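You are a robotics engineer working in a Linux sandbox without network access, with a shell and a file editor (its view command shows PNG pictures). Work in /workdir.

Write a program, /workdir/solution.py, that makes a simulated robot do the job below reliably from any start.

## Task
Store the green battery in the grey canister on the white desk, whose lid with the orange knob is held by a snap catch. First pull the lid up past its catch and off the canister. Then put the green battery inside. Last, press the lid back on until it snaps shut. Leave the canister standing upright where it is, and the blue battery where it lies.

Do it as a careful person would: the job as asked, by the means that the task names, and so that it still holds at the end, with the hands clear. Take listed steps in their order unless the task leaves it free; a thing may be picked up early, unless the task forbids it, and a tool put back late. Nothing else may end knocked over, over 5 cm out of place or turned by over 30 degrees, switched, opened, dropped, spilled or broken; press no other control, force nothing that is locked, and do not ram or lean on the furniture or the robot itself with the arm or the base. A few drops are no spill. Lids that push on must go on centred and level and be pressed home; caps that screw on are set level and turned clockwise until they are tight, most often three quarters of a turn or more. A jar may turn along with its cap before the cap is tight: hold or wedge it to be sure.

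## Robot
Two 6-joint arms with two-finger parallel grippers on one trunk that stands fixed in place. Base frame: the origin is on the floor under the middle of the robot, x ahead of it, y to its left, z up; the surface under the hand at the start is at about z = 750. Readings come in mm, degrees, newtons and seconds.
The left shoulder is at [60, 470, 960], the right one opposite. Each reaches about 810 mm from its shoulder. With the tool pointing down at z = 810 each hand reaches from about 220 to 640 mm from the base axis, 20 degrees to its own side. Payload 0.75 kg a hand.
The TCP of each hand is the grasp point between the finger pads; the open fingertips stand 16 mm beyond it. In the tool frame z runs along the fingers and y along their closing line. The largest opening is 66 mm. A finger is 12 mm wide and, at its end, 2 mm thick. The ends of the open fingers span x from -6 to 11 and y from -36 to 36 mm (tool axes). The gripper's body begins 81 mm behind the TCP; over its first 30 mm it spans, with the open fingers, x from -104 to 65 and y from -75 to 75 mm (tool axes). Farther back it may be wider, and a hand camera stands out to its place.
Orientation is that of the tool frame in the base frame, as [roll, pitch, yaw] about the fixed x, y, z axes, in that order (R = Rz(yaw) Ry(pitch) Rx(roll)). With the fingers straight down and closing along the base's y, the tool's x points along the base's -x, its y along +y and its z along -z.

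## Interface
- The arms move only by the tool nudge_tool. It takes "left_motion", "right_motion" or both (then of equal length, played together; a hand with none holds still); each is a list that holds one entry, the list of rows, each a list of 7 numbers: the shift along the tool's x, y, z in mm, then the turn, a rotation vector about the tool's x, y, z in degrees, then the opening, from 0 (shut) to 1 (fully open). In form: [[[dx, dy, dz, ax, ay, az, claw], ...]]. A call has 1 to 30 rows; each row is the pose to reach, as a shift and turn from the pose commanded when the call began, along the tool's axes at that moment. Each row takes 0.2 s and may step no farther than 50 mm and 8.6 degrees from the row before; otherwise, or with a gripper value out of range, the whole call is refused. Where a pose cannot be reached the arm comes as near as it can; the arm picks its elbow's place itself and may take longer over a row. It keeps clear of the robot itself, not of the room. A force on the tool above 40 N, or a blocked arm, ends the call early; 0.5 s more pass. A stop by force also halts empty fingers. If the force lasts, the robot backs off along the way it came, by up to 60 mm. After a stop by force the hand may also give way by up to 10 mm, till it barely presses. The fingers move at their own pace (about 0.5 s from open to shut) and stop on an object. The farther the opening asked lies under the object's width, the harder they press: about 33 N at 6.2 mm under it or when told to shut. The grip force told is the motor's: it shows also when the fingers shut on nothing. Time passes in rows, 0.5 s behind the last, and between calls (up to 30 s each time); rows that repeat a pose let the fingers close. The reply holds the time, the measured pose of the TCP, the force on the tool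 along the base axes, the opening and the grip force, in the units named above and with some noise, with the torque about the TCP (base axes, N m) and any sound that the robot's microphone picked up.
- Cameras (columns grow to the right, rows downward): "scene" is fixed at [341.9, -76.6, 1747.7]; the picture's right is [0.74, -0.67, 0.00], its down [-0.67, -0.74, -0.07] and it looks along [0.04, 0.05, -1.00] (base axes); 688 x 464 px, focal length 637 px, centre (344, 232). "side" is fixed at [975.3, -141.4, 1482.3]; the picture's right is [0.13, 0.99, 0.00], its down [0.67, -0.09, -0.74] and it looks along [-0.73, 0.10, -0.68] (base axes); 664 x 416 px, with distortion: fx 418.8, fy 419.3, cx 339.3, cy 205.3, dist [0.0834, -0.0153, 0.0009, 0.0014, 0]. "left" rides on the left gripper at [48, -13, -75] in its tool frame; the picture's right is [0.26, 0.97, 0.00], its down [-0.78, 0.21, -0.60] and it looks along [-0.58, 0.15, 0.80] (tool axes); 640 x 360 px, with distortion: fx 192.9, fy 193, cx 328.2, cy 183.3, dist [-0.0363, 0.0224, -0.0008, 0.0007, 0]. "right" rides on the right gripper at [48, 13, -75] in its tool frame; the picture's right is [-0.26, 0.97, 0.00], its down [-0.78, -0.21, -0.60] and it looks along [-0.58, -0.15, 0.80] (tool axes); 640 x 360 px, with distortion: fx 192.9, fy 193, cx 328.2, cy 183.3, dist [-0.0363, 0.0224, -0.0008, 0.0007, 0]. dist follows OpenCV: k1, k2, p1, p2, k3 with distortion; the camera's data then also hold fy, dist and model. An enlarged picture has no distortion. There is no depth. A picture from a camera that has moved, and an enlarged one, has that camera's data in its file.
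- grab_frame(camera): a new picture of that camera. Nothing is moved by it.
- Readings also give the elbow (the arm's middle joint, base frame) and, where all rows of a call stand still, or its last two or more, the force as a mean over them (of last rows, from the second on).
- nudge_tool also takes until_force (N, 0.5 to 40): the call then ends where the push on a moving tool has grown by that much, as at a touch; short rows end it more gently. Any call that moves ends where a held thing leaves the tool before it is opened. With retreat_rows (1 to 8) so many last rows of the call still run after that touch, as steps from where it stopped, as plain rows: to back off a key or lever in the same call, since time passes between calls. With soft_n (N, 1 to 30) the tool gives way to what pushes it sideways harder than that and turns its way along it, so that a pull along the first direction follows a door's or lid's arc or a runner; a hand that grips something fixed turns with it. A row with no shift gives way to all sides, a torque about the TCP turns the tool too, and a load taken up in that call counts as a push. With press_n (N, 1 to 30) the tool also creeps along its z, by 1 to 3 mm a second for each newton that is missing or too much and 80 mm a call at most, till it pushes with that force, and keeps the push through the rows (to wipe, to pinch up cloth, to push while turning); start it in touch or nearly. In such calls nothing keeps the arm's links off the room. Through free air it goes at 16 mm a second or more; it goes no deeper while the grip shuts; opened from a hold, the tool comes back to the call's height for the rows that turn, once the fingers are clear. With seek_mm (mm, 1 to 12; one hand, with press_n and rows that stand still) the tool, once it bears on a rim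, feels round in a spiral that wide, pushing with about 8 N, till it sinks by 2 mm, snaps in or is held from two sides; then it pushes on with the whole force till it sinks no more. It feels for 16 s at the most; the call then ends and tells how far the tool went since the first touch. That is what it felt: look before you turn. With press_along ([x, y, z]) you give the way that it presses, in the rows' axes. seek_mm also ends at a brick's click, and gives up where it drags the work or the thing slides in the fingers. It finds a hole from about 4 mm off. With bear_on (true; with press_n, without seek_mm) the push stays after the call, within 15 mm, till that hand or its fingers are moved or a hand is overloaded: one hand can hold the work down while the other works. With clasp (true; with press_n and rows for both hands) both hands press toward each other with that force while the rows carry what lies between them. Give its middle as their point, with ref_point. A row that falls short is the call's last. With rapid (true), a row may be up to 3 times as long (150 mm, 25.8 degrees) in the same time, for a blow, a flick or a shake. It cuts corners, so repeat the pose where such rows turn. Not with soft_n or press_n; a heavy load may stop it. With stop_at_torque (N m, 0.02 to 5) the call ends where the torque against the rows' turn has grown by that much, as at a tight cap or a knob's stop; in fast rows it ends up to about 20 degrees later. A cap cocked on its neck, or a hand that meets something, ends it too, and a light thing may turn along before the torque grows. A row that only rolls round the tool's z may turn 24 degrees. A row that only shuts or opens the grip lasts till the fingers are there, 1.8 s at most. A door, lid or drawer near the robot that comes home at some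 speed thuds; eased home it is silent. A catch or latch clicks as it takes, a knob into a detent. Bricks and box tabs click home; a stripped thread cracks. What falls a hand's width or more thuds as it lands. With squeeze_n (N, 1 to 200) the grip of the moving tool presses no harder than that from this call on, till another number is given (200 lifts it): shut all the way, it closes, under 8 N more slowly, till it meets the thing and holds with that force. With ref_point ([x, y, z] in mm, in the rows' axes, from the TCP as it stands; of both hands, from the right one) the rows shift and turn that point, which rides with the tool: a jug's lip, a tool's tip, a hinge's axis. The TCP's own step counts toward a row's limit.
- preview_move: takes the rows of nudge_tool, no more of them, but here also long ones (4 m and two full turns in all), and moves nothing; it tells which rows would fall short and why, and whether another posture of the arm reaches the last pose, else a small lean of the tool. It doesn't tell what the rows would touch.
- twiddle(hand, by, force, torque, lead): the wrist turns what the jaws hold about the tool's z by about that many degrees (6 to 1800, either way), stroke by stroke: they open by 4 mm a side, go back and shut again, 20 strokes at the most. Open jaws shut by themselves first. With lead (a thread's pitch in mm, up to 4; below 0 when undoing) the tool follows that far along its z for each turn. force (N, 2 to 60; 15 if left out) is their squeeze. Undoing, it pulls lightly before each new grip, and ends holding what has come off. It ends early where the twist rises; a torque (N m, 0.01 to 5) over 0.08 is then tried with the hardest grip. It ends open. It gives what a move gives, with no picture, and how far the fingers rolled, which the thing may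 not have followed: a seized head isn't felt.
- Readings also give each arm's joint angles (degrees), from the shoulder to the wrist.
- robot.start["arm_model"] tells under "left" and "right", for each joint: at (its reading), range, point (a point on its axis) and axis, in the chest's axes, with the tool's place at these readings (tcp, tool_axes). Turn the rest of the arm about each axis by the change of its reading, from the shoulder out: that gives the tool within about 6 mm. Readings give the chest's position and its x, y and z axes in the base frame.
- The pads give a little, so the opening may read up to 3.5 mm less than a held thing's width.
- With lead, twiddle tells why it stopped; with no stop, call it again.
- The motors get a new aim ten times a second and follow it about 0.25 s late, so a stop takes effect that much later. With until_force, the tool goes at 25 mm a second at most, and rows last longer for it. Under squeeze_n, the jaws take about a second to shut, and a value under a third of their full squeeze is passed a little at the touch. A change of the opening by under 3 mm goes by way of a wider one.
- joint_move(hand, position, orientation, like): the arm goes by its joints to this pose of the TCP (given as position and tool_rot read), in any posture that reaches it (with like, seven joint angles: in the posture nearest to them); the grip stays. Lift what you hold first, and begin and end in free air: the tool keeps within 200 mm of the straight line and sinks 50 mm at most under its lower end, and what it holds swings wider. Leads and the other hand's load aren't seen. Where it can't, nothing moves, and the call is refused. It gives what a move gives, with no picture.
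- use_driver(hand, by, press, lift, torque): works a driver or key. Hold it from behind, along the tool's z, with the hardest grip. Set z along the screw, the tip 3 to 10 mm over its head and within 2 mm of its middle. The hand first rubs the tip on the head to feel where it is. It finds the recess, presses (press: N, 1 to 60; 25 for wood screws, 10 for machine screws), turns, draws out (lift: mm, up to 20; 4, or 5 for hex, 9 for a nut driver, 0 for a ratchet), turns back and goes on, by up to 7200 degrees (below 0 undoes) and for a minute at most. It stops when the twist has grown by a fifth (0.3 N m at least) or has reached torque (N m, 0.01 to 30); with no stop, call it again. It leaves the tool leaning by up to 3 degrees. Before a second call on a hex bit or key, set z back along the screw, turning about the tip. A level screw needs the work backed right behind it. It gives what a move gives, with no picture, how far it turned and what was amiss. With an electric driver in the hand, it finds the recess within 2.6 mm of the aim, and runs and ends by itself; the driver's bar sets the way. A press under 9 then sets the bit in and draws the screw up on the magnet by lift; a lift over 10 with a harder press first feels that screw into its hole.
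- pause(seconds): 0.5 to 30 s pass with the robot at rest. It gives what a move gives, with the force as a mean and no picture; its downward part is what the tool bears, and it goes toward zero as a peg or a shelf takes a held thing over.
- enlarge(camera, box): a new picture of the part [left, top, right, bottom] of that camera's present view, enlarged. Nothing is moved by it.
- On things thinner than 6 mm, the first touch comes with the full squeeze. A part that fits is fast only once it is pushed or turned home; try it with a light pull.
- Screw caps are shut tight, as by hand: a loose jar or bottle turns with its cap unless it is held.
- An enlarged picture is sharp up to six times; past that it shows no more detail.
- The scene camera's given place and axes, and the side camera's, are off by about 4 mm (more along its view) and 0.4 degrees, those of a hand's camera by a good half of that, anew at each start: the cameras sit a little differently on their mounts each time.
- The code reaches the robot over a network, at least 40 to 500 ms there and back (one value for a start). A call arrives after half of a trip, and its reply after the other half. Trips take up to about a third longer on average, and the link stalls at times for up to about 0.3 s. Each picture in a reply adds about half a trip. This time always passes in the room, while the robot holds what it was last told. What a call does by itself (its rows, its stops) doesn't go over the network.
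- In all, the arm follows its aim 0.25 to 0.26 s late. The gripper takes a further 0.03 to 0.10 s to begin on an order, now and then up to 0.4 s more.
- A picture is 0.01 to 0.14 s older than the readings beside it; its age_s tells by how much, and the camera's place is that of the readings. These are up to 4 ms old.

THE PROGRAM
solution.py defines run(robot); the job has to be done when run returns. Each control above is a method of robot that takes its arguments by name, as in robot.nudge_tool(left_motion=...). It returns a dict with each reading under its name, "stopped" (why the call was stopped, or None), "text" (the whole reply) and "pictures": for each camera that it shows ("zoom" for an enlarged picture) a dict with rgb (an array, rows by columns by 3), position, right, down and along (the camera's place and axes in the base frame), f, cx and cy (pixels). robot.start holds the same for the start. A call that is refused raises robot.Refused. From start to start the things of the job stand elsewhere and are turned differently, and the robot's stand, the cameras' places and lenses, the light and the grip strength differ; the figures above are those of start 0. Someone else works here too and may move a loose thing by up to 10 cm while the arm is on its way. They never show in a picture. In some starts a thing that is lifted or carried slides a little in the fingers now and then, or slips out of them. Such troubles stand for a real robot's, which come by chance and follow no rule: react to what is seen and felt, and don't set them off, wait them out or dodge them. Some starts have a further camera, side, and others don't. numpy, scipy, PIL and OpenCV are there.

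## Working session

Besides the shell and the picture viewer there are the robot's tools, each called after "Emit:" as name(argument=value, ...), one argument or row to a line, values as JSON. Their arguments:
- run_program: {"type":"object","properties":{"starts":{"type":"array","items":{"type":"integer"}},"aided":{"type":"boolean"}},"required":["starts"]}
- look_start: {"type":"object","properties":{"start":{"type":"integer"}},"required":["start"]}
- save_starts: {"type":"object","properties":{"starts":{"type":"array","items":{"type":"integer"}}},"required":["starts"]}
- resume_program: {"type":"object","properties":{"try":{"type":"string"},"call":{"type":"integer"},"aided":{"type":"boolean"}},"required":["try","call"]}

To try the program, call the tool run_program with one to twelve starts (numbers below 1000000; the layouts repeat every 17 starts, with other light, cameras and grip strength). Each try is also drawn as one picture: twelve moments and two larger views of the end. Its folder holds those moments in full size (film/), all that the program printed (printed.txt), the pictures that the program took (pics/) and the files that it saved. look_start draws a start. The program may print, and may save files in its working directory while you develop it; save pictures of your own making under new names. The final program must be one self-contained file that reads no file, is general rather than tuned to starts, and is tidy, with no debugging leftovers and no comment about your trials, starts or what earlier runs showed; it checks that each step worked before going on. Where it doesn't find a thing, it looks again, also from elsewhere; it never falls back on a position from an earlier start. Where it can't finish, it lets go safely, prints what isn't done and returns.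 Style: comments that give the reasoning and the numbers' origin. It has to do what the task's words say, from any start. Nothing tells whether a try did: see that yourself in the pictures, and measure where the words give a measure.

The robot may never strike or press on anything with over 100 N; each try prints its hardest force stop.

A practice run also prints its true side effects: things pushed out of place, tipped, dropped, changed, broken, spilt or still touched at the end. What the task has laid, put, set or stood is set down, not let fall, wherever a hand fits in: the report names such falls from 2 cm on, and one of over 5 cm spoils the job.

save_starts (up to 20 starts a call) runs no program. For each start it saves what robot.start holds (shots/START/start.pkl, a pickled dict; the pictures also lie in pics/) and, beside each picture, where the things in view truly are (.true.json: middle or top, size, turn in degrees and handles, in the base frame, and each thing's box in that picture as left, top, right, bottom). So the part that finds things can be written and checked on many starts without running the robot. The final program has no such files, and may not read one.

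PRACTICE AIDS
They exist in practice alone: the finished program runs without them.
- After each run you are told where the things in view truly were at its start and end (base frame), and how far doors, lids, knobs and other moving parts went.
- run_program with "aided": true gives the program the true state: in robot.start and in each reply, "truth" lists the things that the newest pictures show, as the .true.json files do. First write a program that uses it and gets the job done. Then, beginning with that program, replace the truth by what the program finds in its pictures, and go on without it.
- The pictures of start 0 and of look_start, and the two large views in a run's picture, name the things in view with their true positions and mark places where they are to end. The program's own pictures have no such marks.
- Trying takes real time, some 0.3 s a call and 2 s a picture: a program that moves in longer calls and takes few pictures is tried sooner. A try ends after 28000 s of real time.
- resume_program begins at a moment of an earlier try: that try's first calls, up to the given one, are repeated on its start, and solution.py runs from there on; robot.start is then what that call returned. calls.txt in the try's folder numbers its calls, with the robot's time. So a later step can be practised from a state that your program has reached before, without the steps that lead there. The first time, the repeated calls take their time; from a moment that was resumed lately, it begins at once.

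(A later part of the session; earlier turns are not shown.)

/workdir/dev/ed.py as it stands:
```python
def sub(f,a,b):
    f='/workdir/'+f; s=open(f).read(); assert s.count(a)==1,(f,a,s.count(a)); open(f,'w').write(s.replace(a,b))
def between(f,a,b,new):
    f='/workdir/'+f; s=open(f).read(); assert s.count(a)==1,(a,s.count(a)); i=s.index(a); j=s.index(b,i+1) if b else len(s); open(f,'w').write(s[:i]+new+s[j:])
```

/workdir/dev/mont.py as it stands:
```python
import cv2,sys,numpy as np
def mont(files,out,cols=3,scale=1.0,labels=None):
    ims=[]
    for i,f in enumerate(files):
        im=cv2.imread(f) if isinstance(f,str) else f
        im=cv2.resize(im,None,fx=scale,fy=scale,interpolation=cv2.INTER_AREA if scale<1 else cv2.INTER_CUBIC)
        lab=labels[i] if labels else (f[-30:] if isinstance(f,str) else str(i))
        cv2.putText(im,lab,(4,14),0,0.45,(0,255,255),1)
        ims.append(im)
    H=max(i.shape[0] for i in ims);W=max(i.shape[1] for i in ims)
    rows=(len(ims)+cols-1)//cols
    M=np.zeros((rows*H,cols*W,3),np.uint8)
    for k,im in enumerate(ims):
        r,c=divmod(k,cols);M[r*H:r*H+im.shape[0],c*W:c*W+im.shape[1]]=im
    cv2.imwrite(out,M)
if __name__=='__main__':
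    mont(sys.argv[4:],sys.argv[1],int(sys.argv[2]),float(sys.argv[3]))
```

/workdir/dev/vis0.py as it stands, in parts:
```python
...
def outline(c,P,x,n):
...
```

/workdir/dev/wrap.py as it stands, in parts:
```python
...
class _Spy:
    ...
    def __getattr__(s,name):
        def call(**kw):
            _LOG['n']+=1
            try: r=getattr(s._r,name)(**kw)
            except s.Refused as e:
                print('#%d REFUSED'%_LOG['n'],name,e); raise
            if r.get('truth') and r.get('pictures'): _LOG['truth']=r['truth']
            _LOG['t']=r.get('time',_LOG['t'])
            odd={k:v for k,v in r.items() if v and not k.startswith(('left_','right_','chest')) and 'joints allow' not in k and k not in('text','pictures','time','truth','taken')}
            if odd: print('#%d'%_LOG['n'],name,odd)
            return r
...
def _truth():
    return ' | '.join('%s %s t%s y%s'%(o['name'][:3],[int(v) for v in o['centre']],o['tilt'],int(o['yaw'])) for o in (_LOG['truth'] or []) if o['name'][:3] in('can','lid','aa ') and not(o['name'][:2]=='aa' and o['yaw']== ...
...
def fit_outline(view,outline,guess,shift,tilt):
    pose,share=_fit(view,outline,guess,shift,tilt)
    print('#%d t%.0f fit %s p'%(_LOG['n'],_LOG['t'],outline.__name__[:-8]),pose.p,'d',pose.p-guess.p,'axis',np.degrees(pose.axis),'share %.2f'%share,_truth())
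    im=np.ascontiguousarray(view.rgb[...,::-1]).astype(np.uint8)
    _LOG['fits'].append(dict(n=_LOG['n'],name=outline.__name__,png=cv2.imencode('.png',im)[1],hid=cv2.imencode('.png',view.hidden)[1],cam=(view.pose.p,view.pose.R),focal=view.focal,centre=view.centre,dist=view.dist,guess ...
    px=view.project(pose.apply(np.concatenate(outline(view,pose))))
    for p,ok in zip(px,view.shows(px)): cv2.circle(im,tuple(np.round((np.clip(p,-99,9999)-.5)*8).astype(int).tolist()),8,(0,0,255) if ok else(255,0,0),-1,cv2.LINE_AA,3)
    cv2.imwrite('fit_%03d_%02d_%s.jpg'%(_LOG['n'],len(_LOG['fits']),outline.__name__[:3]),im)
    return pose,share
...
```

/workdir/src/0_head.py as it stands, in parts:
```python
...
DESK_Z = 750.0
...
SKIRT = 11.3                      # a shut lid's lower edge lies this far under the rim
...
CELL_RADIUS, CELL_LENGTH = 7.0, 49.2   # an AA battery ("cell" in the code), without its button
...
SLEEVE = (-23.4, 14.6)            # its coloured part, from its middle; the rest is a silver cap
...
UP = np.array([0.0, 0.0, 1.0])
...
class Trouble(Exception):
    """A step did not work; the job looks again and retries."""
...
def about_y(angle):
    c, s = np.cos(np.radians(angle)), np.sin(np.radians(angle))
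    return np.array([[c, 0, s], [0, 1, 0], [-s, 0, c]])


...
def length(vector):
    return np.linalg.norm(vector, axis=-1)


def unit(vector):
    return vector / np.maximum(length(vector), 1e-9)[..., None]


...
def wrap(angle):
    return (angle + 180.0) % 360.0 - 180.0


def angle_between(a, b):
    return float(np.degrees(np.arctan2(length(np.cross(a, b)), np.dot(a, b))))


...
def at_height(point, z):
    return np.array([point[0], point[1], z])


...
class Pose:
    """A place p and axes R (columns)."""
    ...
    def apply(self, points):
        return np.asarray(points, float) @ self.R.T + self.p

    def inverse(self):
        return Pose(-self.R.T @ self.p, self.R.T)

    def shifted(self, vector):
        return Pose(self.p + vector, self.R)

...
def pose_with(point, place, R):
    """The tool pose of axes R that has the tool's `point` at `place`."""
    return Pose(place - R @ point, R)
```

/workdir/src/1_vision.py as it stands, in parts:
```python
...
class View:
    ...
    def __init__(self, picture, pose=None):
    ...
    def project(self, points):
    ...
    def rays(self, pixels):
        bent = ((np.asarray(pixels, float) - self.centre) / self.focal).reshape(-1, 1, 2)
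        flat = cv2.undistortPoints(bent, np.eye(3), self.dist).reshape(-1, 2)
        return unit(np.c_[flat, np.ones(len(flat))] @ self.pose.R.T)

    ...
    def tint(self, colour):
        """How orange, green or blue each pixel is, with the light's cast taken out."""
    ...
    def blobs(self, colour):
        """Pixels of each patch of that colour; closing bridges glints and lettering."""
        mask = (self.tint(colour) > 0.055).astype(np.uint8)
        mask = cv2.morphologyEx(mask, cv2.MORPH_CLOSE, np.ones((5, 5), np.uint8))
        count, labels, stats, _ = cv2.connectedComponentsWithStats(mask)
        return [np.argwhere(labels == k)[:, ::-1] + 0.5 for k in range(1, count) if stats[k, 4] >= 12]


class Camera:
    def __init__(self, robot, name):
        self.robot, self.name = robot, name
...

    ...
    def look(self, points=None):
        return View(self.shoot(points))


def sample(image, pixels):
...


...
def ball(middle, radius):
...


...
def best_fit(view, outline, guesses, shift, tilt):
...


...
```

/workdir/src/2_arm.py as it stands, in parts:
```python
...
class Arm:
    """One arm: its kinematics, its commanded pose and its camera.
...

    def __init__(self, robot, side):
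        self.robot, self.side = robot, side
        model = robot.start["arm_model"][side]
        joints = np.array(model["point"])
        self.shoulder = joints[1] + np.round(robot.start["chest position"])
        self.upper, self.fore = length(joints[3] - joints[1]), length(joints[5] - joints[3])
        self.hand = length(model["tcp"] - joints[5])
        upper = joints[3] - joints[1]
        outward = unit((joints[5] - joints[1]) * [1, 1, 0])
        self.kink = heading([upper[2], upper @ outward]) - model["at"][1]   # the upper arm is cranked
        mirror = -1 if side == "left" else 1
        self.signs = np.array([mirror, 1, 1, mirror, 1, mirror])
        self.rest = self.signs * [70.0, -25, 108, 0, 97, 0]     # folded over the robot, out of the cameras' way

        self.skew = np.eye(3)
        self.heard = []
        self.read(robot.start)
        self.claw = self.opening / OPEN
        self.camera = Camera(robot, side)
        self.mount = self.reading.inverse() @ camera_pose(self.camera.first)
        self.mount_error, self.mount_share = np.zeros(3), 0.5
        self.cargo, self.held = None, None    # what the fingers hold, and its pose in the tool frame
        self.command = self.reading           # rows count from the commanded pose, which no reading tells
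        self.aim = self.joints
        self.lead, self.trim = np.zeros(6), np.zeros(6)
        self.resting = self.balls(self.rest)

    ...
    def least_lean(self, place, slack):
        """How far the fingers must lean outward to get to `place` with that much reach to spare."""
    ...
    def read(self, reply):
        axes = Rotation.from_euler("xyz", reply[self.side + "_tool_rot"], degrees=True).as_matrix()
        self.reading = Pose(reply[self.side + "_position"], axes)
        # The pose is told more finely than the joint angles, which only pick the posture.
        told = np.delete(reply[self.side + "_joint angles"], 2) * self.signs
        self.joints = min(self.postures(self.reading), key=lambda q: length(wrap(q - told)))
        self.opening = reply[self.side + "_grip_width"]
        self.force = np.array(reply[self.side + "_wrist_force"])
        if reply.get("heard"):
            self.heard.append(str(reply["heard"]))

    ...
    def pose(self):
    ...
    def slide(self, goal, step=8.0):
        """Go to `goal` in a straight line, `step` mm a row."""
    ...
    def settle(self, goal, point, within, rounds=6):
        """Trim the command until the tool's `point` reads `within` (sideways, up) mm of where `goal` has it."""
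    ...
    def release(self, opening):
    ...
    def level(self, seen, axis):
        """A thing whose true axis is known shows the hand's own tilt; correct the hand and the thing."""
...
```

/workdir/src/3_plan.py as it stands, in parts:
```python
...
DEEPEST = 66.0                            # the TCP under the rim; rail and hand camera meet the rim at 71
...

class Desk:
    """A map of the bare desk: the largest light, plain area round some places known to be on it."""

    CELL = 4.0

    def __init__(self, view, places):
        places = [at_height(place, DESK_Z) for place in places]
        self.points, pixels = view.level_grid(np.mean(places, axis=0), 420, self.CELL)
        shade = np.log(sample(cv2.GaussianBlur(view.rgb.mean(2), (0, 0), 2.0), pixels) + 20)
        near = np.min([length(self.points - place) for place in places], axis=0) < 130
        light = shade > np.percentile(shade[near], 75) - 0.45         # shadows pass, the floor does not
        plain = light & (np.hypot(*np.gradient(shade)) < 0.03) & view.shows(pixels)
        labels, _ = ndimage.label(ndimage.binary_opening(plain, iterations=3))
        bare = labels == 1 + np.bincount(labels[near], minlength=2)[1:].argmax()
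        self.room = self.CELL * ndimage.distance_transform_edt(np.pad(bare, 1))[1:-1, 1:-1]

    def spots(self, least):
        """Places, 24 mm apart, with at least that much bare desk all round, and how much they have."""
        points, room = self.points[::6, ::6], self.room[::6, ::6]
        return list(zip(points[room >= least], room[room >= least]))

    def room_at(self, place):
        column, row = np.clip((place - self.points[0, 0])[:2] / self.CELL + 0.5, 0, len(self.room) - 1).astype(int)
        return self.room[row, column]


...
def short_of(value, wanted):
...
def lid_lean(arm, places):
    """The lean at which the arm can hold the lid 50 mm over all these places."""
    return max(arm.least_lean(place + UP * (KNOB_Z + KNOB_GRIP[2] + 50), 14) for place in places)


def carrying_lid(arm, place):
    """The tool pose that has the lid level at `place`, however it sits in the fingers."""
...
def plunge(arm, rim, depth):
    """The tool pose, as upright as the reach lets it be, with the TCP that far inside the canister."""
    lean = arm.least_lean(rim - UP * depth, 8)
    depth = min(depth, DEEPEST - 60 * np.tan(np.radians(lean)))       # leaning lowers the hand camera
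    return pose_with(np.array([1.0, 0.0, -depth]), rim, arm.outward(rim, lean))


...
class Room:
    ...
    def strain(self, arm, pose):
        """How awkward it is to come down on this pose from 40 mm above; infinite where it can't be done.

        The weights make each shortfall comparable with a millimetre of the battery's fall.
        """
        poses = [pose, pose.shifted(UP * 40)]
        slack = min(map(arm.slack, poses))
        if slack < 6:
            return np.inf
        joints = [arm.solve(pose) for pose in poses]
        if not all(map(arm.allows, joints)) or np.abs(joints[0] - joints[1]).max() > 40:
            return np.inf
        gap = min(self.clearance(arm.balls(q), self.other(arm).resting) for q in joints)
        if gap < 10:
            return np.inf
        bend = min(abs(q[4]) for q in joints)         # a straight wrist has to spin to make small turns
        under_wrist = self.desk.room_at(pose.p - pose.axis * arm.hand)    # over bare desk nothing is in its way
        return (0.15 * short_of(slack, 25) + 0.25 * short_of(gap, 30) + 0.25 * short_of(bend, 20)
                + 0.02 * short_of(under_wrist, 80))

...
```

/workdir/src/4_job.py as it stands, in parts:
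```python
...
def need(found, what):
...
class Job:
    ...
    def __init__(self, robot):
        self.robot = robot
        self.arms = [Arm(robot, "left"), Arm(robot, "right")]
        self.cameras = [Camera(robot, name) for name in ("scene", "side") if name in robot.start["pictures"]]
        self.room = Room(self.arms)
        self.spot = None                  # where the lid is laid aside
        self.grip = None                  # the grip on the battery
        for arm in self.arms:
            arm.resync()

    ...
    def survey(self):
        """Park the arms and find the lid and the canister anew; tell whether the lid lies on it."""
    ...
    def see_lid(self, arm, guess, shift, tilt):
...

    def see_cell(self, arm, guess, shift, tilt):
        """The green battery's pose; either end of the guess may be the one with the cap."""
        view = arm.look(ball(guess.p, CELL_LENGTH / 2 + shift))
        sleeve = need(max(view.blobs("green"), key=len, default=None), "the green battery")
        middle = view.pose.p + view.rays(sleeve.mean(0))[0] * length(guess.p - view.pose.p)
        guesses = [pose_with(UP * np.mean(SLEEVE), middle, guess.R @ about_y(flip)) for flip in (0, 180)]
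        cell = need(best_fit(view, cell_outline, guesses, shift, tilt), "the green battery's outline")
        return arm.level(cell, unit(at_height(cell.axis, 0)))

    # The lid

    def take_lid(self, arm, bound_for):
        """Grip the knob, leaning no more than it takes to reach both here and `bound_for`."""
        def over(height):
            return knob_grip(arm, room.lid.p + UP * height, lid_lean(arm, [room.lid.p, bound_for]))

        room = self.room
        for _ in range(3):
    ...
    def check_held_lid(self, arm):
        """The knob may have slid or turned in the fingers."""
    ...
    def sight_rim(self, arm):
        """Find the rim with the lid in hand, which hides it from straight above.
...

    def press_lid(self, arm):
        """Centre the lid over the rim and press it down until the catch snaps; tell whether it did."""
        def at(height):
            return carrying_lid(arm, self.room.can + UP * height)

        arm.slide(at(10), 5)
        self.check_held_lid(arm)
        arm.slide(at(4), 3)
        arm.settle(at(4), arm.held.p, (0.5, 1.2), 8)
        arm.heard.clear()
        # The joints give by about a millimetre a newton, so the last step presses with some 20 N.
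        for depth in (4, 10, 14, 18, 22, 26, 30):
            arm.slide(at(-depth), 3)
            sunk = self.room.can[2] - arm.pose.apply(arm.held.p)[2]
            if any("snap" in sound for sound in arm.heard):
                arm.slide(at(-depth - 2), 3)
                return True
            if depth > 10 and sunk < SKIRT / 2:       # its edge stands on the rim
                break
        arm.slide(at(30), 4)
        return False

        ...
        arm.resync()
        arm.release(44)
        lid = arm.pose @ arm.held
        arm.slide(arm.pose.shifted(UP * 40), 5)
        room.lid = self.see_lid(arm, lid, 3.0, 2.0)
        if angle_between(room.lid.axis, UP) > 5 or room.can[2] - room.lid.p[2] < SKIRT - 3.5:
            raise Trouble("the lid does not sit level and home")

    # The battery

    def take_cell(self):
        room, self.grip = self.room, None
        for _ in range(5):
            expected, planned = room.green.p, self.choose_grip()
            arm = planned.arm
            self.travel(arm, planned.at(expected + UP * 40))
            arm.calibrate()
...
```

View /workdir/runs/010_start6/film.png

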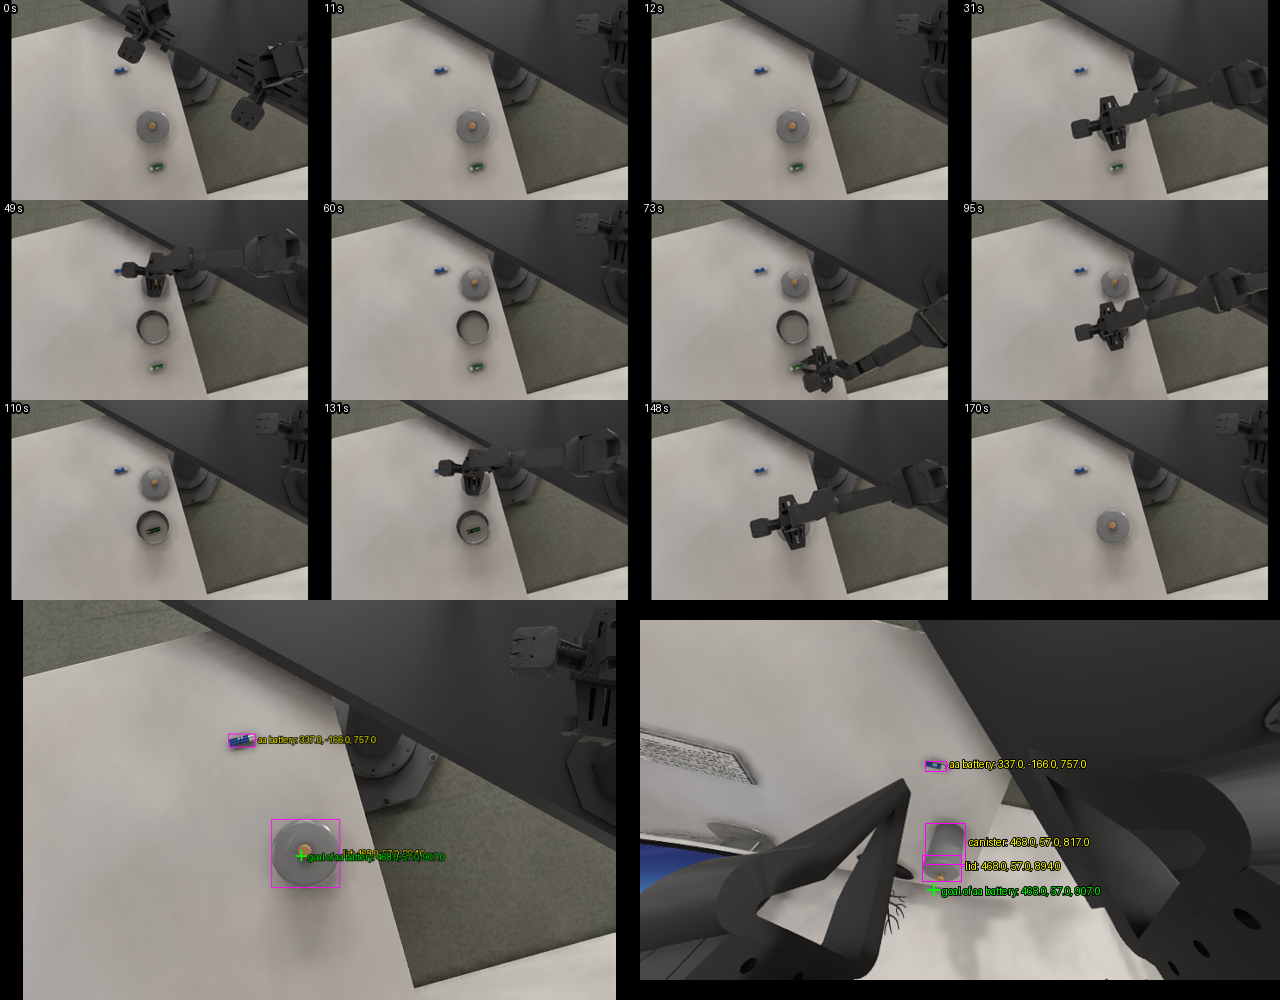

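```bash
cd /workdir && python3 dev/mont.py view/a.png 3 0.8 runs/010_start6/fit_048* runs/010_start6/fit_050* runs/010_start6/fit_011* runs/010_start6/fit_026* runs/010_start6/fit_095* runs/010_start6/fit_097* runs/010_start6/fit_061*
```

```text
(no output)
```

View /workdir/view/a.png

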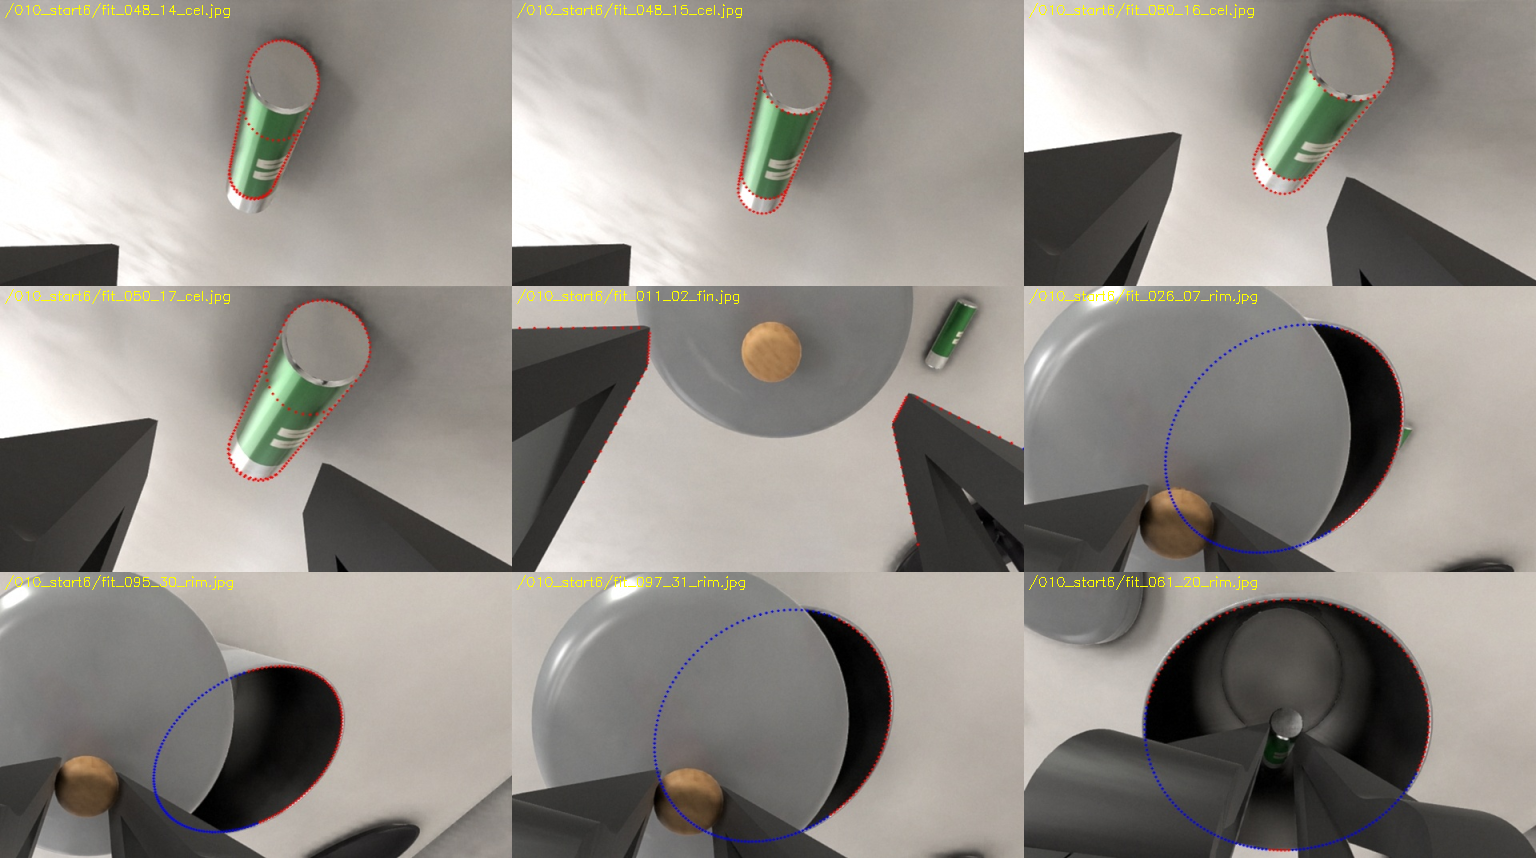

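```bash
cd /workdir && python3 - <<'E'
exec(open('/workdir/dev/ed.py').read())
f='src/1_vision.py'
s=open('/workdir/'+f).read().rstrip('\n')+'''


def fit_cell(view, guess, shift, tilt):
    """The green battery, exactly; the guess may have its cap at the wrong end."""
    sleeve = max(view.blobs("green"), key=len, default=None)
    if sleeve is None:
        return None
    green = cv2.GaussianBlur(view.tint("green"), (0, 0), 2)
    middle = view.pose.p + view.rays(sleeve.mean(0))[0] * length(guess.p - view.pose.p)

    def likeness(cell):
        """How much greener its flat end looks than its cap."""
        facing = CELL_RADIUS * unit(at_height(cell.inverse().apply(view.pose.p), 0))
        flat, cap = sample(green, view.project(cell.apply([[facing - UP * 19, facing + UP * 19]])))[0]
        return flat - cap

    guesses = [pose_with(UP * np.mean(SLEEVE), middle, guess.R @ about_y(flip)) for flip in (0, 180)]
    cells = [best_fit(view, cell_outline, [guess], shift, tilt) for guess in guesses]
    return max(filter(None, cells), key=likeness, default=None)


'''
open('/workdir/'+f,'w').write(s)
f='src/4_job.py'
between(f,'    def see_cell(','    # The lid','''    def see_cell(self, arm, guess, shift, tilt):
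        view = arm.look(ball(guess.p, CELL_LENGTH / 2 + shift))
        cell = need(fit_cell(view, guess, shift, tilt), "the green battery")
        return arm.level(cell, unit(at_height(cell.axis, 0)))

''')
between(f,'    def press_lid(','    # The battery','''    def seat_lid(self, arm):
        """Centre the lid over the rim and lower it; tell whether it went on."""
        def at(height):
            return carrying_lid(arm, self.room.can + UP * height)

        self.sight_rim(arm)
        arm.slide(at(12), 5)
        self.check_held_lid(arm)
        arm.slide(at(5), 3)
        arm.settle(at(5), arm.held.p, (0.6, 2.0), 8)
        for depth in (5, 10, 14, 17):
            arm.slide(at(-depth), 3)
            if self.room.can[2] - arm.pose.apply(arm.held.p)[2] > SKIRT - 4.5:
                return True
        arm.slide(at(30), 4)                          # its edge stands on the rim
        return False

    def press_lid(self, arm):
        """Press the seated lid home; tell whether the catch has taken.

        The lightest pull on the knob undoes the catch, so the fingers let go
        first and press with their tips on either side of it.  The joints give
        by about a millimetre a newton: the last step presses with some 20 N.
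        """
        seated = carrying_lid(arm, self.room.can - UP * SKIRT)
        arm.release(32)
        for depth in range(6, 27, 4):
            arm.slide(seated.shifted(-UP * depth), 3)
            if depth >= 10 and self.latched:
                break
        arm.slide(seated.shifted(UP * 40), 5)
        return self.latched

    @property
    def latched(self):
        """The catch snaps as it takes and pops as it gives."""
        sounds = " ".join(self.sounds)
        return sounds.rfind("snap") > sounds.rfind("pop")

    def put_lid_on(self):
        room = self.room
        if not self.survey():
            self.spot = at_height(room.lid.p, DESK_Z)
        arm = min(self.arms, key=lambda arm: (lid_lean(arm, [room.lid.p, room.can]), length(room.can - arm.shoulder)))
        self.take_lid(arm, room.can)
        arm.slide(arm.pose.shifted(UP * 40), 5)
        if not any(self.seat_lid(arm) for _ in range(3)):
            raise Trouble("the lid does not go on")
        if not self.press_lid(arm):
            raise Trouble("the catch does not snap")
        room.lid = self.see_lid(arm, Pose(room.can - UP * SKIRT), 4.0, 2.0)
        if angle_between(room.lid.axis, UP) > 5 or room.can[2] - room.lid.p[2] < SKIRT - 5:
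            raise Trouble("the lid does not sit level and home")

''')
sub(f,'''        self.arms = [Arm(robot, "left"), Arm(robot, "right")]
''','''        self.sounds = []
        self.arms = [Arm(robot, side, self.sounds) for side in ("left", "right")]
''')
f='src/2_arm.py'
sub(f,'''    def __init__(self, robot, side):
        self.robot, self.side = robot, side
''','''    def __init__(self, robot, side, sounds):
        self.robot, self.side, self.sounds = robot, side, sounds
''')
sub(f,"        self.heard = []\n","")
sub(f,"self.heard.append","self.sounds.append")
f='src/3_plan.py'
sub(f,"+ 50), 14)","+ 50), EASY_SLACK)")
sub(f,"arm.least_lean(rim - UP * depth, 8)","arm.least_lean(rim - UP * depth, np.interp(depth, (-70, DEEPEST), (EASY_SLACK, 18)))")
sub(f,"if slack < 6:","if slack < 12:")
sub(f,"0.15 * short_of(slack, 25)","0.3 * short_of(slack, EASY_SLACK)")
sub(f,'''

class Desk:''','''
# Reach to spare.  In a nearly straight arm the joints' friction reads as a force
# of 16 N over the sine of the elbow's bend, and 40 N stop the move; this leaves 25 N.
EASY_SLACK = 38.0


class Desk:''')
s=open('/workdir/dev/wrap.py').read().replace("'truth','taken')","'truth','taken','stops so far') and not k.startswith('stopped in')")
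s=s.replace("""    print('#%d t%.0f fit %s p'%(_LOG['n'],_LOG['t'],outline.__name__[:-8]),pose.p,'d',pose.p-guess.p,'axis',np.degrees(pose.axis),'share %.2f'%share,_truth())
""","""    tr=_truth(); print('#%d t%.0f fit %s p'%(_LOG['n'],_LOG['t'],outline.__name__[:-8]),pose.p,'d',pose.p-guess.p,'axis',np.degrees(pose.axis),'share %.2f'%share,tr if tr!=_LOG.get('tr') else ''); _LOG['tr']=tr
""")
s=s.replace("_LOG={","""import builtins as _bi
_OUT=open('trace.txt','w')
def print(*a,**k):
    _bi.print(*a,file=_OUT,flush=True); t=' '.join(map(str,a))
    if t.startswith(('Trouble','Done','Not done')) or 'REFUSED' in t: _bi.print('#%d'%_LOG['n'],t[:200])
    elif "'heard'" in t: _bi.print(t.split()[0],t[t.index("'heard'")+9:][:40],end='; ')
_LOG={""",1)
open('/workdir/dev/wrap.py','w').write(s)
E
dev/build.sh
```

```text
1364 solution.py
```

Emit:
run_program(
  starts=[0,1,2,3,4,5],
  aided=true,
)

```text
start 0: the program ran to its end; ended at 506 s after 323 calls; force stops 0; side effects: none; picture: runs/011_start0/film.png
truly, at the start (base frame, mm): canister middle [433.0, -62.0, 817.0], turned -67.0 degrees; aa battery middle [592.0, -67.0, 757.0], turned -172.0 degrees; lid middle [433.0, -62.0, 893.0], turned -67.0 degrees; aa battery middle [259.0, -290.0, 757.0], turned -45.0 degrees
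truly, at the end (base frame, mm): canister middle [430.0, -61.0, 817.0], turned -67.0 degrees; aa battery middle [419.0, -38.0, 761.0], turned -131.0 degrees; aa battery middle [259.0, -290.0, 757.0], turned -45.0 degrees; lid middle [452.0, -208.0, 772.0], turned -66.0 degrees
truly, parts that move: ctrl key slides from 0 (shut) to 2 (open) mm: -0 at the start, -0 to -0 on the way, -0 at the end; caps key slides from 0 (shut) to 2 (open) mm: -0 at the start, -0 to -0 on the way, -0 at the end; shift key slides from 0 (shut) to 2 (open) mm: -0 at the start, -0 to -0 on the way, -0 at the end; tab key slides from 0 (shut) to 2 (open) mm: -0 at the start, -0 to -0 on the way, -0 at the end; esc key slides from 0 (shut) to 2 (open) mm: -0 at the start, -0 to -0 on the way, -0 at the end; one key slides from 0 (shut) to 2 (open) mm: -0 at the start, -0 to -0 on the way, -0 at the end; alt key slides from 0 (shut) to 2 (open) mm: -0 at the start, -0 to -0 on the way, -0 at the end
#21 'pop'}; #98 'snap'}; #101 Trouble: the lid does not sit level and home.
#118 'pop'}; #163 Trouble: the lid does not go on.
#209 Trouble: the hand camera does not show the canister's rim.
#238 Trouble: the hand camera does not show the canister's rim.
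#281 Trouble: the hand camera does not show the canister's rim.
#313 Trouble: the hand camera does not show the canister's rim.
#323 Not done: the lid is not snapped back on.

start 1: the program ran to its end; ended at 154 s after 99 calls; force stops 0; side effects: none; picture: runs/011_start1/film.png
truly, at the start (base frame, mm): canister middle [294.0, -88.0, 817.0], turned 63.0 degrees; aa battery middle [521.0, 36.0, 757.0], turned -81.0 degrees; lid middle [294.0, -88.0, 893.0], turned 63.0 degrees; aa battery middle [231.0, -192.0, 757.0], turned -45.0 degrees
truly, at the end (base frame, mm): canister middle [294.0, -89.0, 817.0], turned 62.0 degrees; aa battery middle [292.0, -80.0, 761.0], turned -121.0 degrees; lid middle [294.0, -89.0, 893.0], turned 63.0 degrees; aa battery middle [231.0, -192.0, 757.0], turned -45.0 degrees
#18 'pop'}; #96 'snap'}; #99 Done: the green battery is in the canister and the lid has snapped shut.

start 2: the program ran to its end; ended at 431 s after 258 calls; force stops 0; side effects: none; picture: runs/011_start2/film.png
truly, at the start (base frame, mm): canister middle [296.0, -7.0, 817.0], turned -35.0 degrees; aa battery middle [587.0, -41.0, 757.0], turned 15.0 degrees; lid middle [296.0, -7.0, 893.0], turned -35.0 degrees; aa battery middle [246.0, -207.0, 757.0], turned -45.0 degrees
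truly, at the end (base frame, mm): canister middle [296.0, -7.0, 817.0], turned -35.0 degrees; aa battery middle [291.0, -14.0, 761.0], turned 64.0 degrees; aa battery middle [246.0, -207.0, 757.0], turned -45.0 degrees
#22 'pop'}; #89 Trouble: the hand camera does not show the canister's rim.
#120 Trouble: the hand camera does not show the canister's rim.
#152 Trouble: the hand camera does not show the canister's rim.
#181 Trouble: the hand camera does not show the canister's rim.
#215 Trouble: the hand camera does not show the canister's rim.
#244 Trouble: the hand camera does not show the canister's rim.
#258 Not done: the lid is not snapped back on.

start 3: the program ran to its end; ended at 188 s after 112 calls; force stops 0; side effects: none; picture: runs/011_start3/film.png
truly, at the start (base frame, mm): canister middle [236.0, 65.0, 817.0], turned -177.0 degrees; aa battery middle [308.0, 289.0, 757.0], turned 76.0 degrees; jewellery tree middle [466.0, 663.0, 873.0], turned -24.0 degrees
truly, at the end (base frame, mm): canister middle [233.0, 67.0, 817.0], turned -176.0 degrees; aa battery middle [227.0, 85.0, 761.0], turned 113.0 degrees; lid middle [233.0, 67.0, 893.0], turned -177.0 degrees
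truly, parts that move: ctrl key slides from 0 (shut) to 2 (open) mm: -0 at the start, -0 to -0 on the way, -0 at the end; shift key slides from 0 (shut) to 2 (open) mm: -0 at the start, -0 to -0 on the way, -0 at the end; caps key slides from 0 (shut) to 2 (open) mm: -0 at the start, -0 to -0 on the way, -0 at the end; tab key slides from 0 (shut) to 2 (open) mm: -0 at the start, -0 to -0 on the way, -0 at the end
#24 'pop'}; #108 'snap'}; #112 Done: the green battery is in the canister and the lid has snapped shut.

start 4: the program ran to its end; ended at 510 s after 205 calls; force stops 0; side effects: none; picture: runs/011_start4/film.png
truly, at the start (base frame, mm): canister middle [383.0, -63.0, 817.0], turned 46.0 degrees; aa battery middle [562.0, 39.0, 757.0], turned -162.0 degrees; lid middle [383.0, -63.0, 893.0], turned 46.0 degrees; aa battery middle [337.0, -165.0, 757.0], turned -45.0 degrees
truly, at the end (base frame, mm): canister middle [382.0, -61.0, 817.0], turned 46.0 degrees; aa battery middle [513.0, -35.0, 757.0], turned 104.0 degrees; aa battery middle [337.0, -165.0, 757.0], turned -45.0 degrees
#18 'pop'}; #85 Trouble: the hand camera does not show the green battery.
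#104 Trouble: the hand camera does not show the green battery.
#145 Trouble: the green battery does not stay in one place.
#164 Trouble: the hand camera does not show the green battery.
#183 Trouble: the hand camera does not show the green battery.
#202 Trouble: the hand camera does not show the green battery.
#205 Not done: the green battery is not in the canister; the lid is not snapped back on.

start 5: the program ran to its end; ended at 178 s after 114 calls; force stops 0; side effects: none; picture: runs/011_start5/film.png
truly, at the start (base frame, mm): canister middle [327.0, -132.0, 817.0], turned 21.0 degrees; aa battery middle [531.0, -57.0, 757.0], turned -14.0 degrees; lid middle [327.0, -132.0, 893.0], turned 21.0 degrees; aa battery middle [353.0, -313.0, 757.0], turned -45.0 degrees
truly, at the end (base frame, mm): canister middle [325.0, -133.0, 817.0], turned 24.0 degrees; aa battery middle [317.0, -130.0, 761.0], turned 61.0 degrees; lid middle [325.0, -133.0, 893.0], turned 24.0 degrees; aa battery middle [353.0, -313.0, 757.0], turned -45.0 degrees
truly, parts that move: ctrl key slides from 0 (shut) to 2 (open) mm: -0 at the start, -0 to -0 on the way, -0 at the end; shift key slides from 0 (shut) to 2 (open) mm: -0 at the start, -0 to -0 on the way, -0 at the end; caps key slides from 0 (shut) to 2 (open) mm: -0 at the start, -0 to -0 on the way, -0 at the end; tab key slides from 0 (shut) to 2 (open) mm: -0 at the start, -0 to -0 on the way, -0 at the end; esc key slides from 0 (shut) to 2 (open) mm: -0 at the start, -0 to -0 on the way, -0 at the end; one key slides from 0 (shut) to 2 (open) mm: -0 at the start, -0 to -0 on the way, -0 at the end; alt key slides from 0 (shut) to 2 (open) mm: -0 at the start, -0 to -0 on the way, -0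 at the end; letter a key slides from 0 (shut) to 2 (open) mm: -0 at the start, -0 to -0 on the way, -0 at the end
#19 'pop'}; #110 'snap'}; #114 Done: the green battery is in the canister and the lid has snapped shut.
```

```bash
cd /workdir && sed -n '/^#8[0-9] /,/^#16[3-9] /p' runs/011_start0/trace.txt | cut -c1-215 | grep -v 'fit fin' | head -52; echo; grep -B4 -m2 Trouble runs/011_start2/trace.txt | cut -c1-215; echo; grep -E 'choose|cell|Trouble' runs/011_start4/trace.txt | cut -c1-200 | head -32; python3 dev/mont.py view/a.png 3 0.8 $(ls runs/011_start0/fit_0[89]*_rim.jpg | tail -2) runs/011_start0/fit_101* runs/011_start0/fit_209* runs/011_start2/fit_087* runs/011_start2/fit_089* 
```

```text
#80 settle True rounds 1 [0.6 0.3 1.2] -> [0.1 0.1 0.2] [-0.   0.   0.1] q [ 28.  26. 108.   7.  38.  -6.]
#81 grip right (0,) -> 19.6
#82 t127 fit lid p [ 430.5 -253.5  753.1] d [-0.1 -0.1 -0. ] axis [-0.3 -0.2 57.4] share 0.85 can [432, -60, 817] t0 y-67 | aa  [438, -52, 761] t25 y-129 | lid [429, -252, 772] t0 y-80
#85 t135 fit lid p [ 500.  -134.7  902.5] d [ 0.3 -0.6 -0.6] axis [-1.3  1.4 57.4] share 0.89 can [432, -60, 817] t0 y-67 | aa  [438, -52, 761] t25 y-129 | lid [501, -135, 920] t4 y-74
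#86 t135 fit rim p [427.2 -39.2 878.8] d [-0.8 -4.7  6.6] axis [-2.9  3.  57.1] share 0.66 
#86 t135 << level [424.  -35.9 887.5] skew [-0.3  0.9 -0.6]
#88 t139 fit rim p [425.5 -52.  888.7] d [-0.5 -3.1  1.1] axis [-0.  -0.  57.3] share 1.00 can [432, -60, 817] t0 y-67 | aa  [438, -52, 761] t25 y-129 | lid [455, -61, 923] t6 y-66
#88 t139 << sight_rim [429.2 -54.5 888.7]
#90 t141 fit lid p [429.3 -55.7 896.2] d [-0.5 -0.1 -0.5] axis [ 0.7  1.7 57.5] share 0.88 can [432, -60, 817] t0 y-67 | aa  [438, -52, 761] t25 y-129 | lid [434, -57, 914] t6 y-63
#93 settle True rounds 2 [-0.3  0.7  0. ] -> [-0.4  0.4  0.1] [-0.1  0.   0.1] q [48. 37. 58.  2. 76. -0.]
#97 grip right (32,) -> 31.4
#98 nudge_tool {'heard': 'snap'}
#100 t155 << press_lid True
#101 t155 fit lid p [423.8 -54.3 875.9] d [-5.4  0.2 -1.4] axis [ 4.3 -3.1 57. ] share 0.97 can [432, -60, 817] t0 y-66 | aa  [439, -51, 761] t26 y-129 | lid [432, -60, 893] t0 y-62
Trouble: the lid does not sit level and home.
#101 t155 >> free_hands
#102 t158 >> put_lid_on
#105 t165 fit lid p [432.  -60.  863.5] d [  1.3   0.1 -10.2] axis [-0.3  0.3 57.3] share 0.95 
#105 t165 fit lid p [444.2 -57.4 762.4] d [ 0.4  0.2 12.4] axis [-0.8 -2.6 57.2] share 0.42 
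#105 t165 >> take_lid right [432.  -60.  874.8]
#108 t172 fit lid p [423.4 -54.4 875.2] d [-6.7 -1.5 11.7] axis [ 4.4 -3.2 57. ] share 0.96 
#108 t172 << level [429.8 -58.9 874.7] skew [ 5.1  0.2 -1.3]
#110 t174 fit lid p [430.3 -58.7 876.5] d [0.6 0.3 1.8] axis [-0.4  0.  57.3] share 0.92 
#110 t174 << level [429.9 -58.6 876.5] skew [ 4.8  0.5 -1.3]
#117 settle False rounds 6 [0.8 0.1 1.9] -> [ 0.   0.8 -1.1] [-0.2  0.1 -0. ] q [46. 38. 61.  5. 73. -2.]
#118 nudge_tool {'heard': 'pop'}
#118 grip right (0,) -> 18.9
#119 t183 fit lid p [428.1 -60.1 877.4] d [-1.7 -1.4  1. ] axis [-0.2 -0.1 57.4] share 0.94 can [430, -61, 817] t0 y-66 | aa  [437, -52, 761] t24 y-129 | lid [430, -61, 894] t0 y-62
#122 t188 fit lid p [ 499.3 -132.5  907.7] d [-0.5  0.1  0.2] axis [ 0.1 -0.3 57.5] share 0.83 can [430, -61, 817] t0 y-66 | aa  [437, -52, 761] t24 y-129 | lid [501, -133, 925] t1 y-73
#123 t188 fit rim p [429.5 -48.7 883.2] d [ 1.4 -6.7  8.4] axis [-1.8  3.1 57.2] share 0.85 
#123 t188 << level [427.5 -45.3 889.9] skew [ 1.3 -0.  -0.9]
#125 t191 fit rim p [426.6 -54.4 889.5] d [ 0.  -0.  -0.4] axis [ 0.  -0.  57.3] share 1.00 can [430, -61, 817] t0 y-66 | aa  [437, -52, 761] t24 y-129 | lid [455, -71, 927] t5 y-65
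#125 t191 << sight_rim [427.9 -57.3 889.5]
#127 t194 fit lid p [428.7 -56.5 897.1] d [-0.4  0.3 -0.5] axis [ 0.5  0.6 57.5] share 0.85 can [430, -61, 817] t0 y-66 | aa  [437, -52, 761] t24 y-129 | lid [432, -58, 915] t5 y-62
#129 settle True rounds 1 [ 1.   1.5 -2.4] -> [-0.5 -0.3 -1.9] [-0.3  0.2  0.1] q [48. 38. 57.  1. 78.  0.]
#136 t206 fit lid p [ 495.  -130.1  926.1] d [-1.7 -1.2  0.3] axis [ 2.6  0.7 57.6] share 0.77 can [430, -61, 817] t0 y-66 | aa  [437, -52, 761] t24 y-129 | lid [499, -130, 945] t5 y-73
#137 t206 fit rim p [427.7 -49.3 889.5] d [ 0.8 -1.1 -0.1] axis [ 1.5 -1.1 57.3] share 0.97 
#137 t206 << level [429.9 -50.9 886.2] skew [ 3.1 -0.6 -1.1]
#139 t210 fit rim p [428.6 -54.7 886.7] d [-0.3 -0.8  0.6] axis [-0.  -0.  57.3] share 1.00 can [430, -61, 817] t0 y-66 | aa  [437, -52, 761] t24 y-129 | lid [458, -75, 920] t4 y-66
#139 t210 << sight_rim [428.8 -56.5 886.7]
#141 t212 fit lid p [428.7 -55.8 893.2] d [-0.3  0.3 -0.6] axis [ 0.2 -0.3 57.7] share 0.73 can [430, -61, 817] t0 y-66 | aa  [437, -52, 761] t24 y-129 | lid [431, -56, 911] t4 y-62
#143 settle True rounds 1 [ 1.2 -0.3  0.4] -> [-0.1  0.5 -0.2] [-0.1  0.1  0.1] q [48. 37. 59.  1. 75.  0.]
#150 t225 fit lid p [ 496.6 -127.7  923.4] d [-0.5  0.1  0.1] axis [ 0.5 -0.  57.9] share 0.79 can [429, -61, 817] t0 y-66 | aa  [436, -52, 761] t24 y-128 | lid [499, -127, 942] t4 y-73
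#151 t225 fit rim p [430.  -46.  884.3] d [ 0.2  3.5 -2.5] axis [ 0.5  1.8 57.3] share 0.96 
#151 t225 << level [430.7 -43.5 886.1] skew [ 2.  -2.  -0.9]
#153 t229 fit rim p [428.4 -53.7 888.8] d [ 0.7 -2.2  2.7] axis [-0.  -0.  57.3] share 1.00 can [429, -61, 817] t0 y-66 | aa  [436, -52, 761] t24 y-128 | lid [457, -69, 923] t6 y-66
#153 t229 << sight_rim [429.9 -57.1 888.8]
#155 t231 fit lid p [430.9 -57.  896.5] d [-0.2  0.1 -0.6] axis [-0.2 -0.  58. ] share 0.81 can [429, -61, 817] t0 y-66 | aa  [436, -52, 761] t24 y-128 | lid [433, -57, 915] t6 y-63
#158 settle True rounds 2 [ 0.8  0.6 -0.5] -> [-0.3 -0.5 -0.3] [-0.5  0.3 -0.1] q [48. 39. 56. -0. 78.  1.]
Trouble: the lid does not go on.
#163 t243 >> free_hands

#84 grip right (0,) -> 19.6
#85 t139 fit lid p [ 413.9 -178.9  749.8] d [-0.2 -1.3  0. ] axis [-0.6 -0.7 57.3] share 1.00 can [296, -7, 817] t0 y-35 | aa  [291, -14, 761] t3 y64 | lid [413, -180, 772] t0 y-59
#88 t146 fit lid p [380.8 -57.8 907.8] d [0.3 0.6 1.2] axis [-0.2 -0.1 57.3] share 0.92 can [296, -7, 817] t0 y-35 | aa  [291, -14, 761] t3 y64 | lid [381, -59, 929] t1 y-46
#89 t146 fit rim p [323.2 -34.8 875.9] d [5.9 3.3 0.4] axis [-2.1 -0.9 57.3] share 0.37 
Trouble: the hand camera does not show the canister's rim.
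--
#115 grip right (0,) -> 19.2
#116 t190 fit lid p [ 417.3 -176.3  750. ] d [-0.6 -0.1  0.3] axis [-0.6 -0.9 57.3] share 0.98 
#119 t197 fit lid p [381.3 -57.3 909.4] d [0.4 0.3 1.1] axis [-0.2 -0.2 57.3] share 0.95 can [296, -7, 817] t0 y-35 | aa  [291, -14, 761] t3 y64 | lid [382, -58, 931] t1 y-45
#120 t197 fit rim p [321.  -36.8 875. ] d [ 3.7  1.3 -0.4] axis [-1.4 -0.5 57.3] share 0.38 
Trouble: the hand camera does not show the canister's rim.

#32 t58 >> store_cell
#39 t67 << choose_grip right 18 28 20 fall 36 [562.6  32.8 757. ] [44. 65. 44.  5. 37. 28.]
#44 t81 fit cell p [553.5  29.4 755.2] d [-0.2  0.6 -1.3] axis [-55.9 -11.6   4.5] share 0.65 
#44 t81 fit cell p [561.9  31.1 754.7] d [-0.4  0.6 -1.8] axis [55.9 11.6 -4.6] share 0.85 
#44 t81 << choose_grip left 12 36 -12 fall 55 [566.7  32.1 756.2] [-49.  62.  51.  35.  46. -84.]
#44 t81 << choose_grip left 12 36 -12 fall 55 [566.7  32.1 756.2] [-49.  62.  51.  35.  46. -84.]
#51 t103 fit cell p [558.2  39.3 754.9] d [-0.5  0.1 -1.5] axis [-54.3 -18.   -2.9] share 0.60 
#51 t103 fit cell p [566.2  41.9 755.7] d [-1.   0.1 -0.7] axis [54.3 18.   2.6] share 0.83 
#51 t103 << choose_grip left 18 32 -12 fall 53 [563.7  41.1 754.8] [-49.  63.  49.  34.  50. -88.]
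#53 t108 fit cell p [563.8  40.9 755.7] d [-4.4 -1.1  0.7] axis [54.4 18.   0.1] share 0.73 
#53 t108 fit cell p [554.4  37.8 755.7] d [-5.4 -1.5  0.7] axis [-54.4 -18.   -1.6] share 0.55 
#59 t118 >> lay_cell_down left
#74 t146 << choose_grip right 102 44 0 fall 37 [515.5 -32.5 757. ] [ 31.  63.  51.  44.  60. -91.]
#79 t160 fit cell p [508.6   3.  758.4] d [0.5 1.3 2.5] axis [-9.7 56.5  0.3] share 0.50 
#79 t160 fit cell p [510.2  -6.2 757.9] d [0.8 0.8 2. ] axis [  9.9 -56.4  -2. ] share 0.55 
#79 t160 << choose_grip left -80 32 0 fall 55 [510.5  -8.1 756.3] [-40.  58.  58. -30.  42.  60.]
#79 t160 << choose_grip left -80 32 0 fall 55 [510.5  -8.1 756.3] [-40.  58.  58. -30.  42.  60.]
Trouble: the hand camera does not show the green battery.
#86 t186 >> store_cell
#93 t195 << choose_grip right 102 44 0 fall 37 [515.5 -32.5 757. ] [ 31.  63.  52.  47.  59. -93.]
#98 t209 fit cell p [509.4   0.9 757.8] d [0.6 1.1 1.5] axis [-9.6 56.5  0.8] share 0.50 
#98 t209 fit cell p [511.   -8.1 758.4] d [0.8 0.9 2.1] axis [  9.9 -56.4   1.2] share 0.58 
#98 t209 << choose_grip left -80 32 0 fall 55 [510.8  -7.  759.3] [-40.  58.  58. -30.  42.  60.]
#98 t209 << choose_grip left -80 32 0 fall 55 [510.8  -7.  759.3] [-40.  58.  58. -30.  42.  60.]
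Trouble: the hand camera does not show the green battery.
#105 t236 >> store_cell
#112 t244 << choose_grip right 103 44 0 fall 37 [515.5 -32.6 757. ] [ 31.  63.  51.  45.  60. -92.]
#117 t259 fit cell p [508.6   6.5 757.4] d [0.1 5.3 1.3] axis [-9.1 56.4 -4.6] share 0.42 
#117 t259 fit cell p [510.7  -7.1 758.3] d [0.9 0.4 2.2] axis [  9.8 -56.4  -0.7] share 0.58 
#117 t259 << choose_grip left -80 32 0 fall 55 [510.8  -7.7 757.8] [-40.  58.  58. -30.  42.  60.]
#117 t259 << choose_grip left -80 32 0 fall 55 [510.8  -7.7 757.8] [-40.  58.  58. -30.  42.  60.]
#124 t281 fit cell p [511.6 -33.7 747.6] d [  2.8 -12.9  -9.3] axis [-12.6  55.2   8.6] share 0.59 [ WARN:0@0.042] global loadsave.cpp:275 findDecoder imread_('runs/011_start2/fit_087*'): can't open/read file: check file path/integrity
Traceback (most recent call last):
  File "/workdir/dev/mont.py", line 17, in <module>
    mont(sys.argv[4:],sys.argv[1],int(sys.argv[2]),float(sys.argv[3]))
    ~~~~^^^^^^^^^^^^^^^^^^^^^^^^^^^^^^^^^^^^^^^^^^^^^^^^^^^^^^^^^^^^^^
  File "/workdir/dev/mont.py", line 6, in mont
    im=cv2.resize(im,None,fx=scale,fy=scale,interpolation=cv2.INTER_AREA if scale<1 else cv2.INTER_CUBIC)
cv2.error: OpenCV(4.12.0) /io/opencv/modules/imgproc/src/resize.cpp:4208: error: (-215:Assertion failed) !ssize.empty() in function 'resize'
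```

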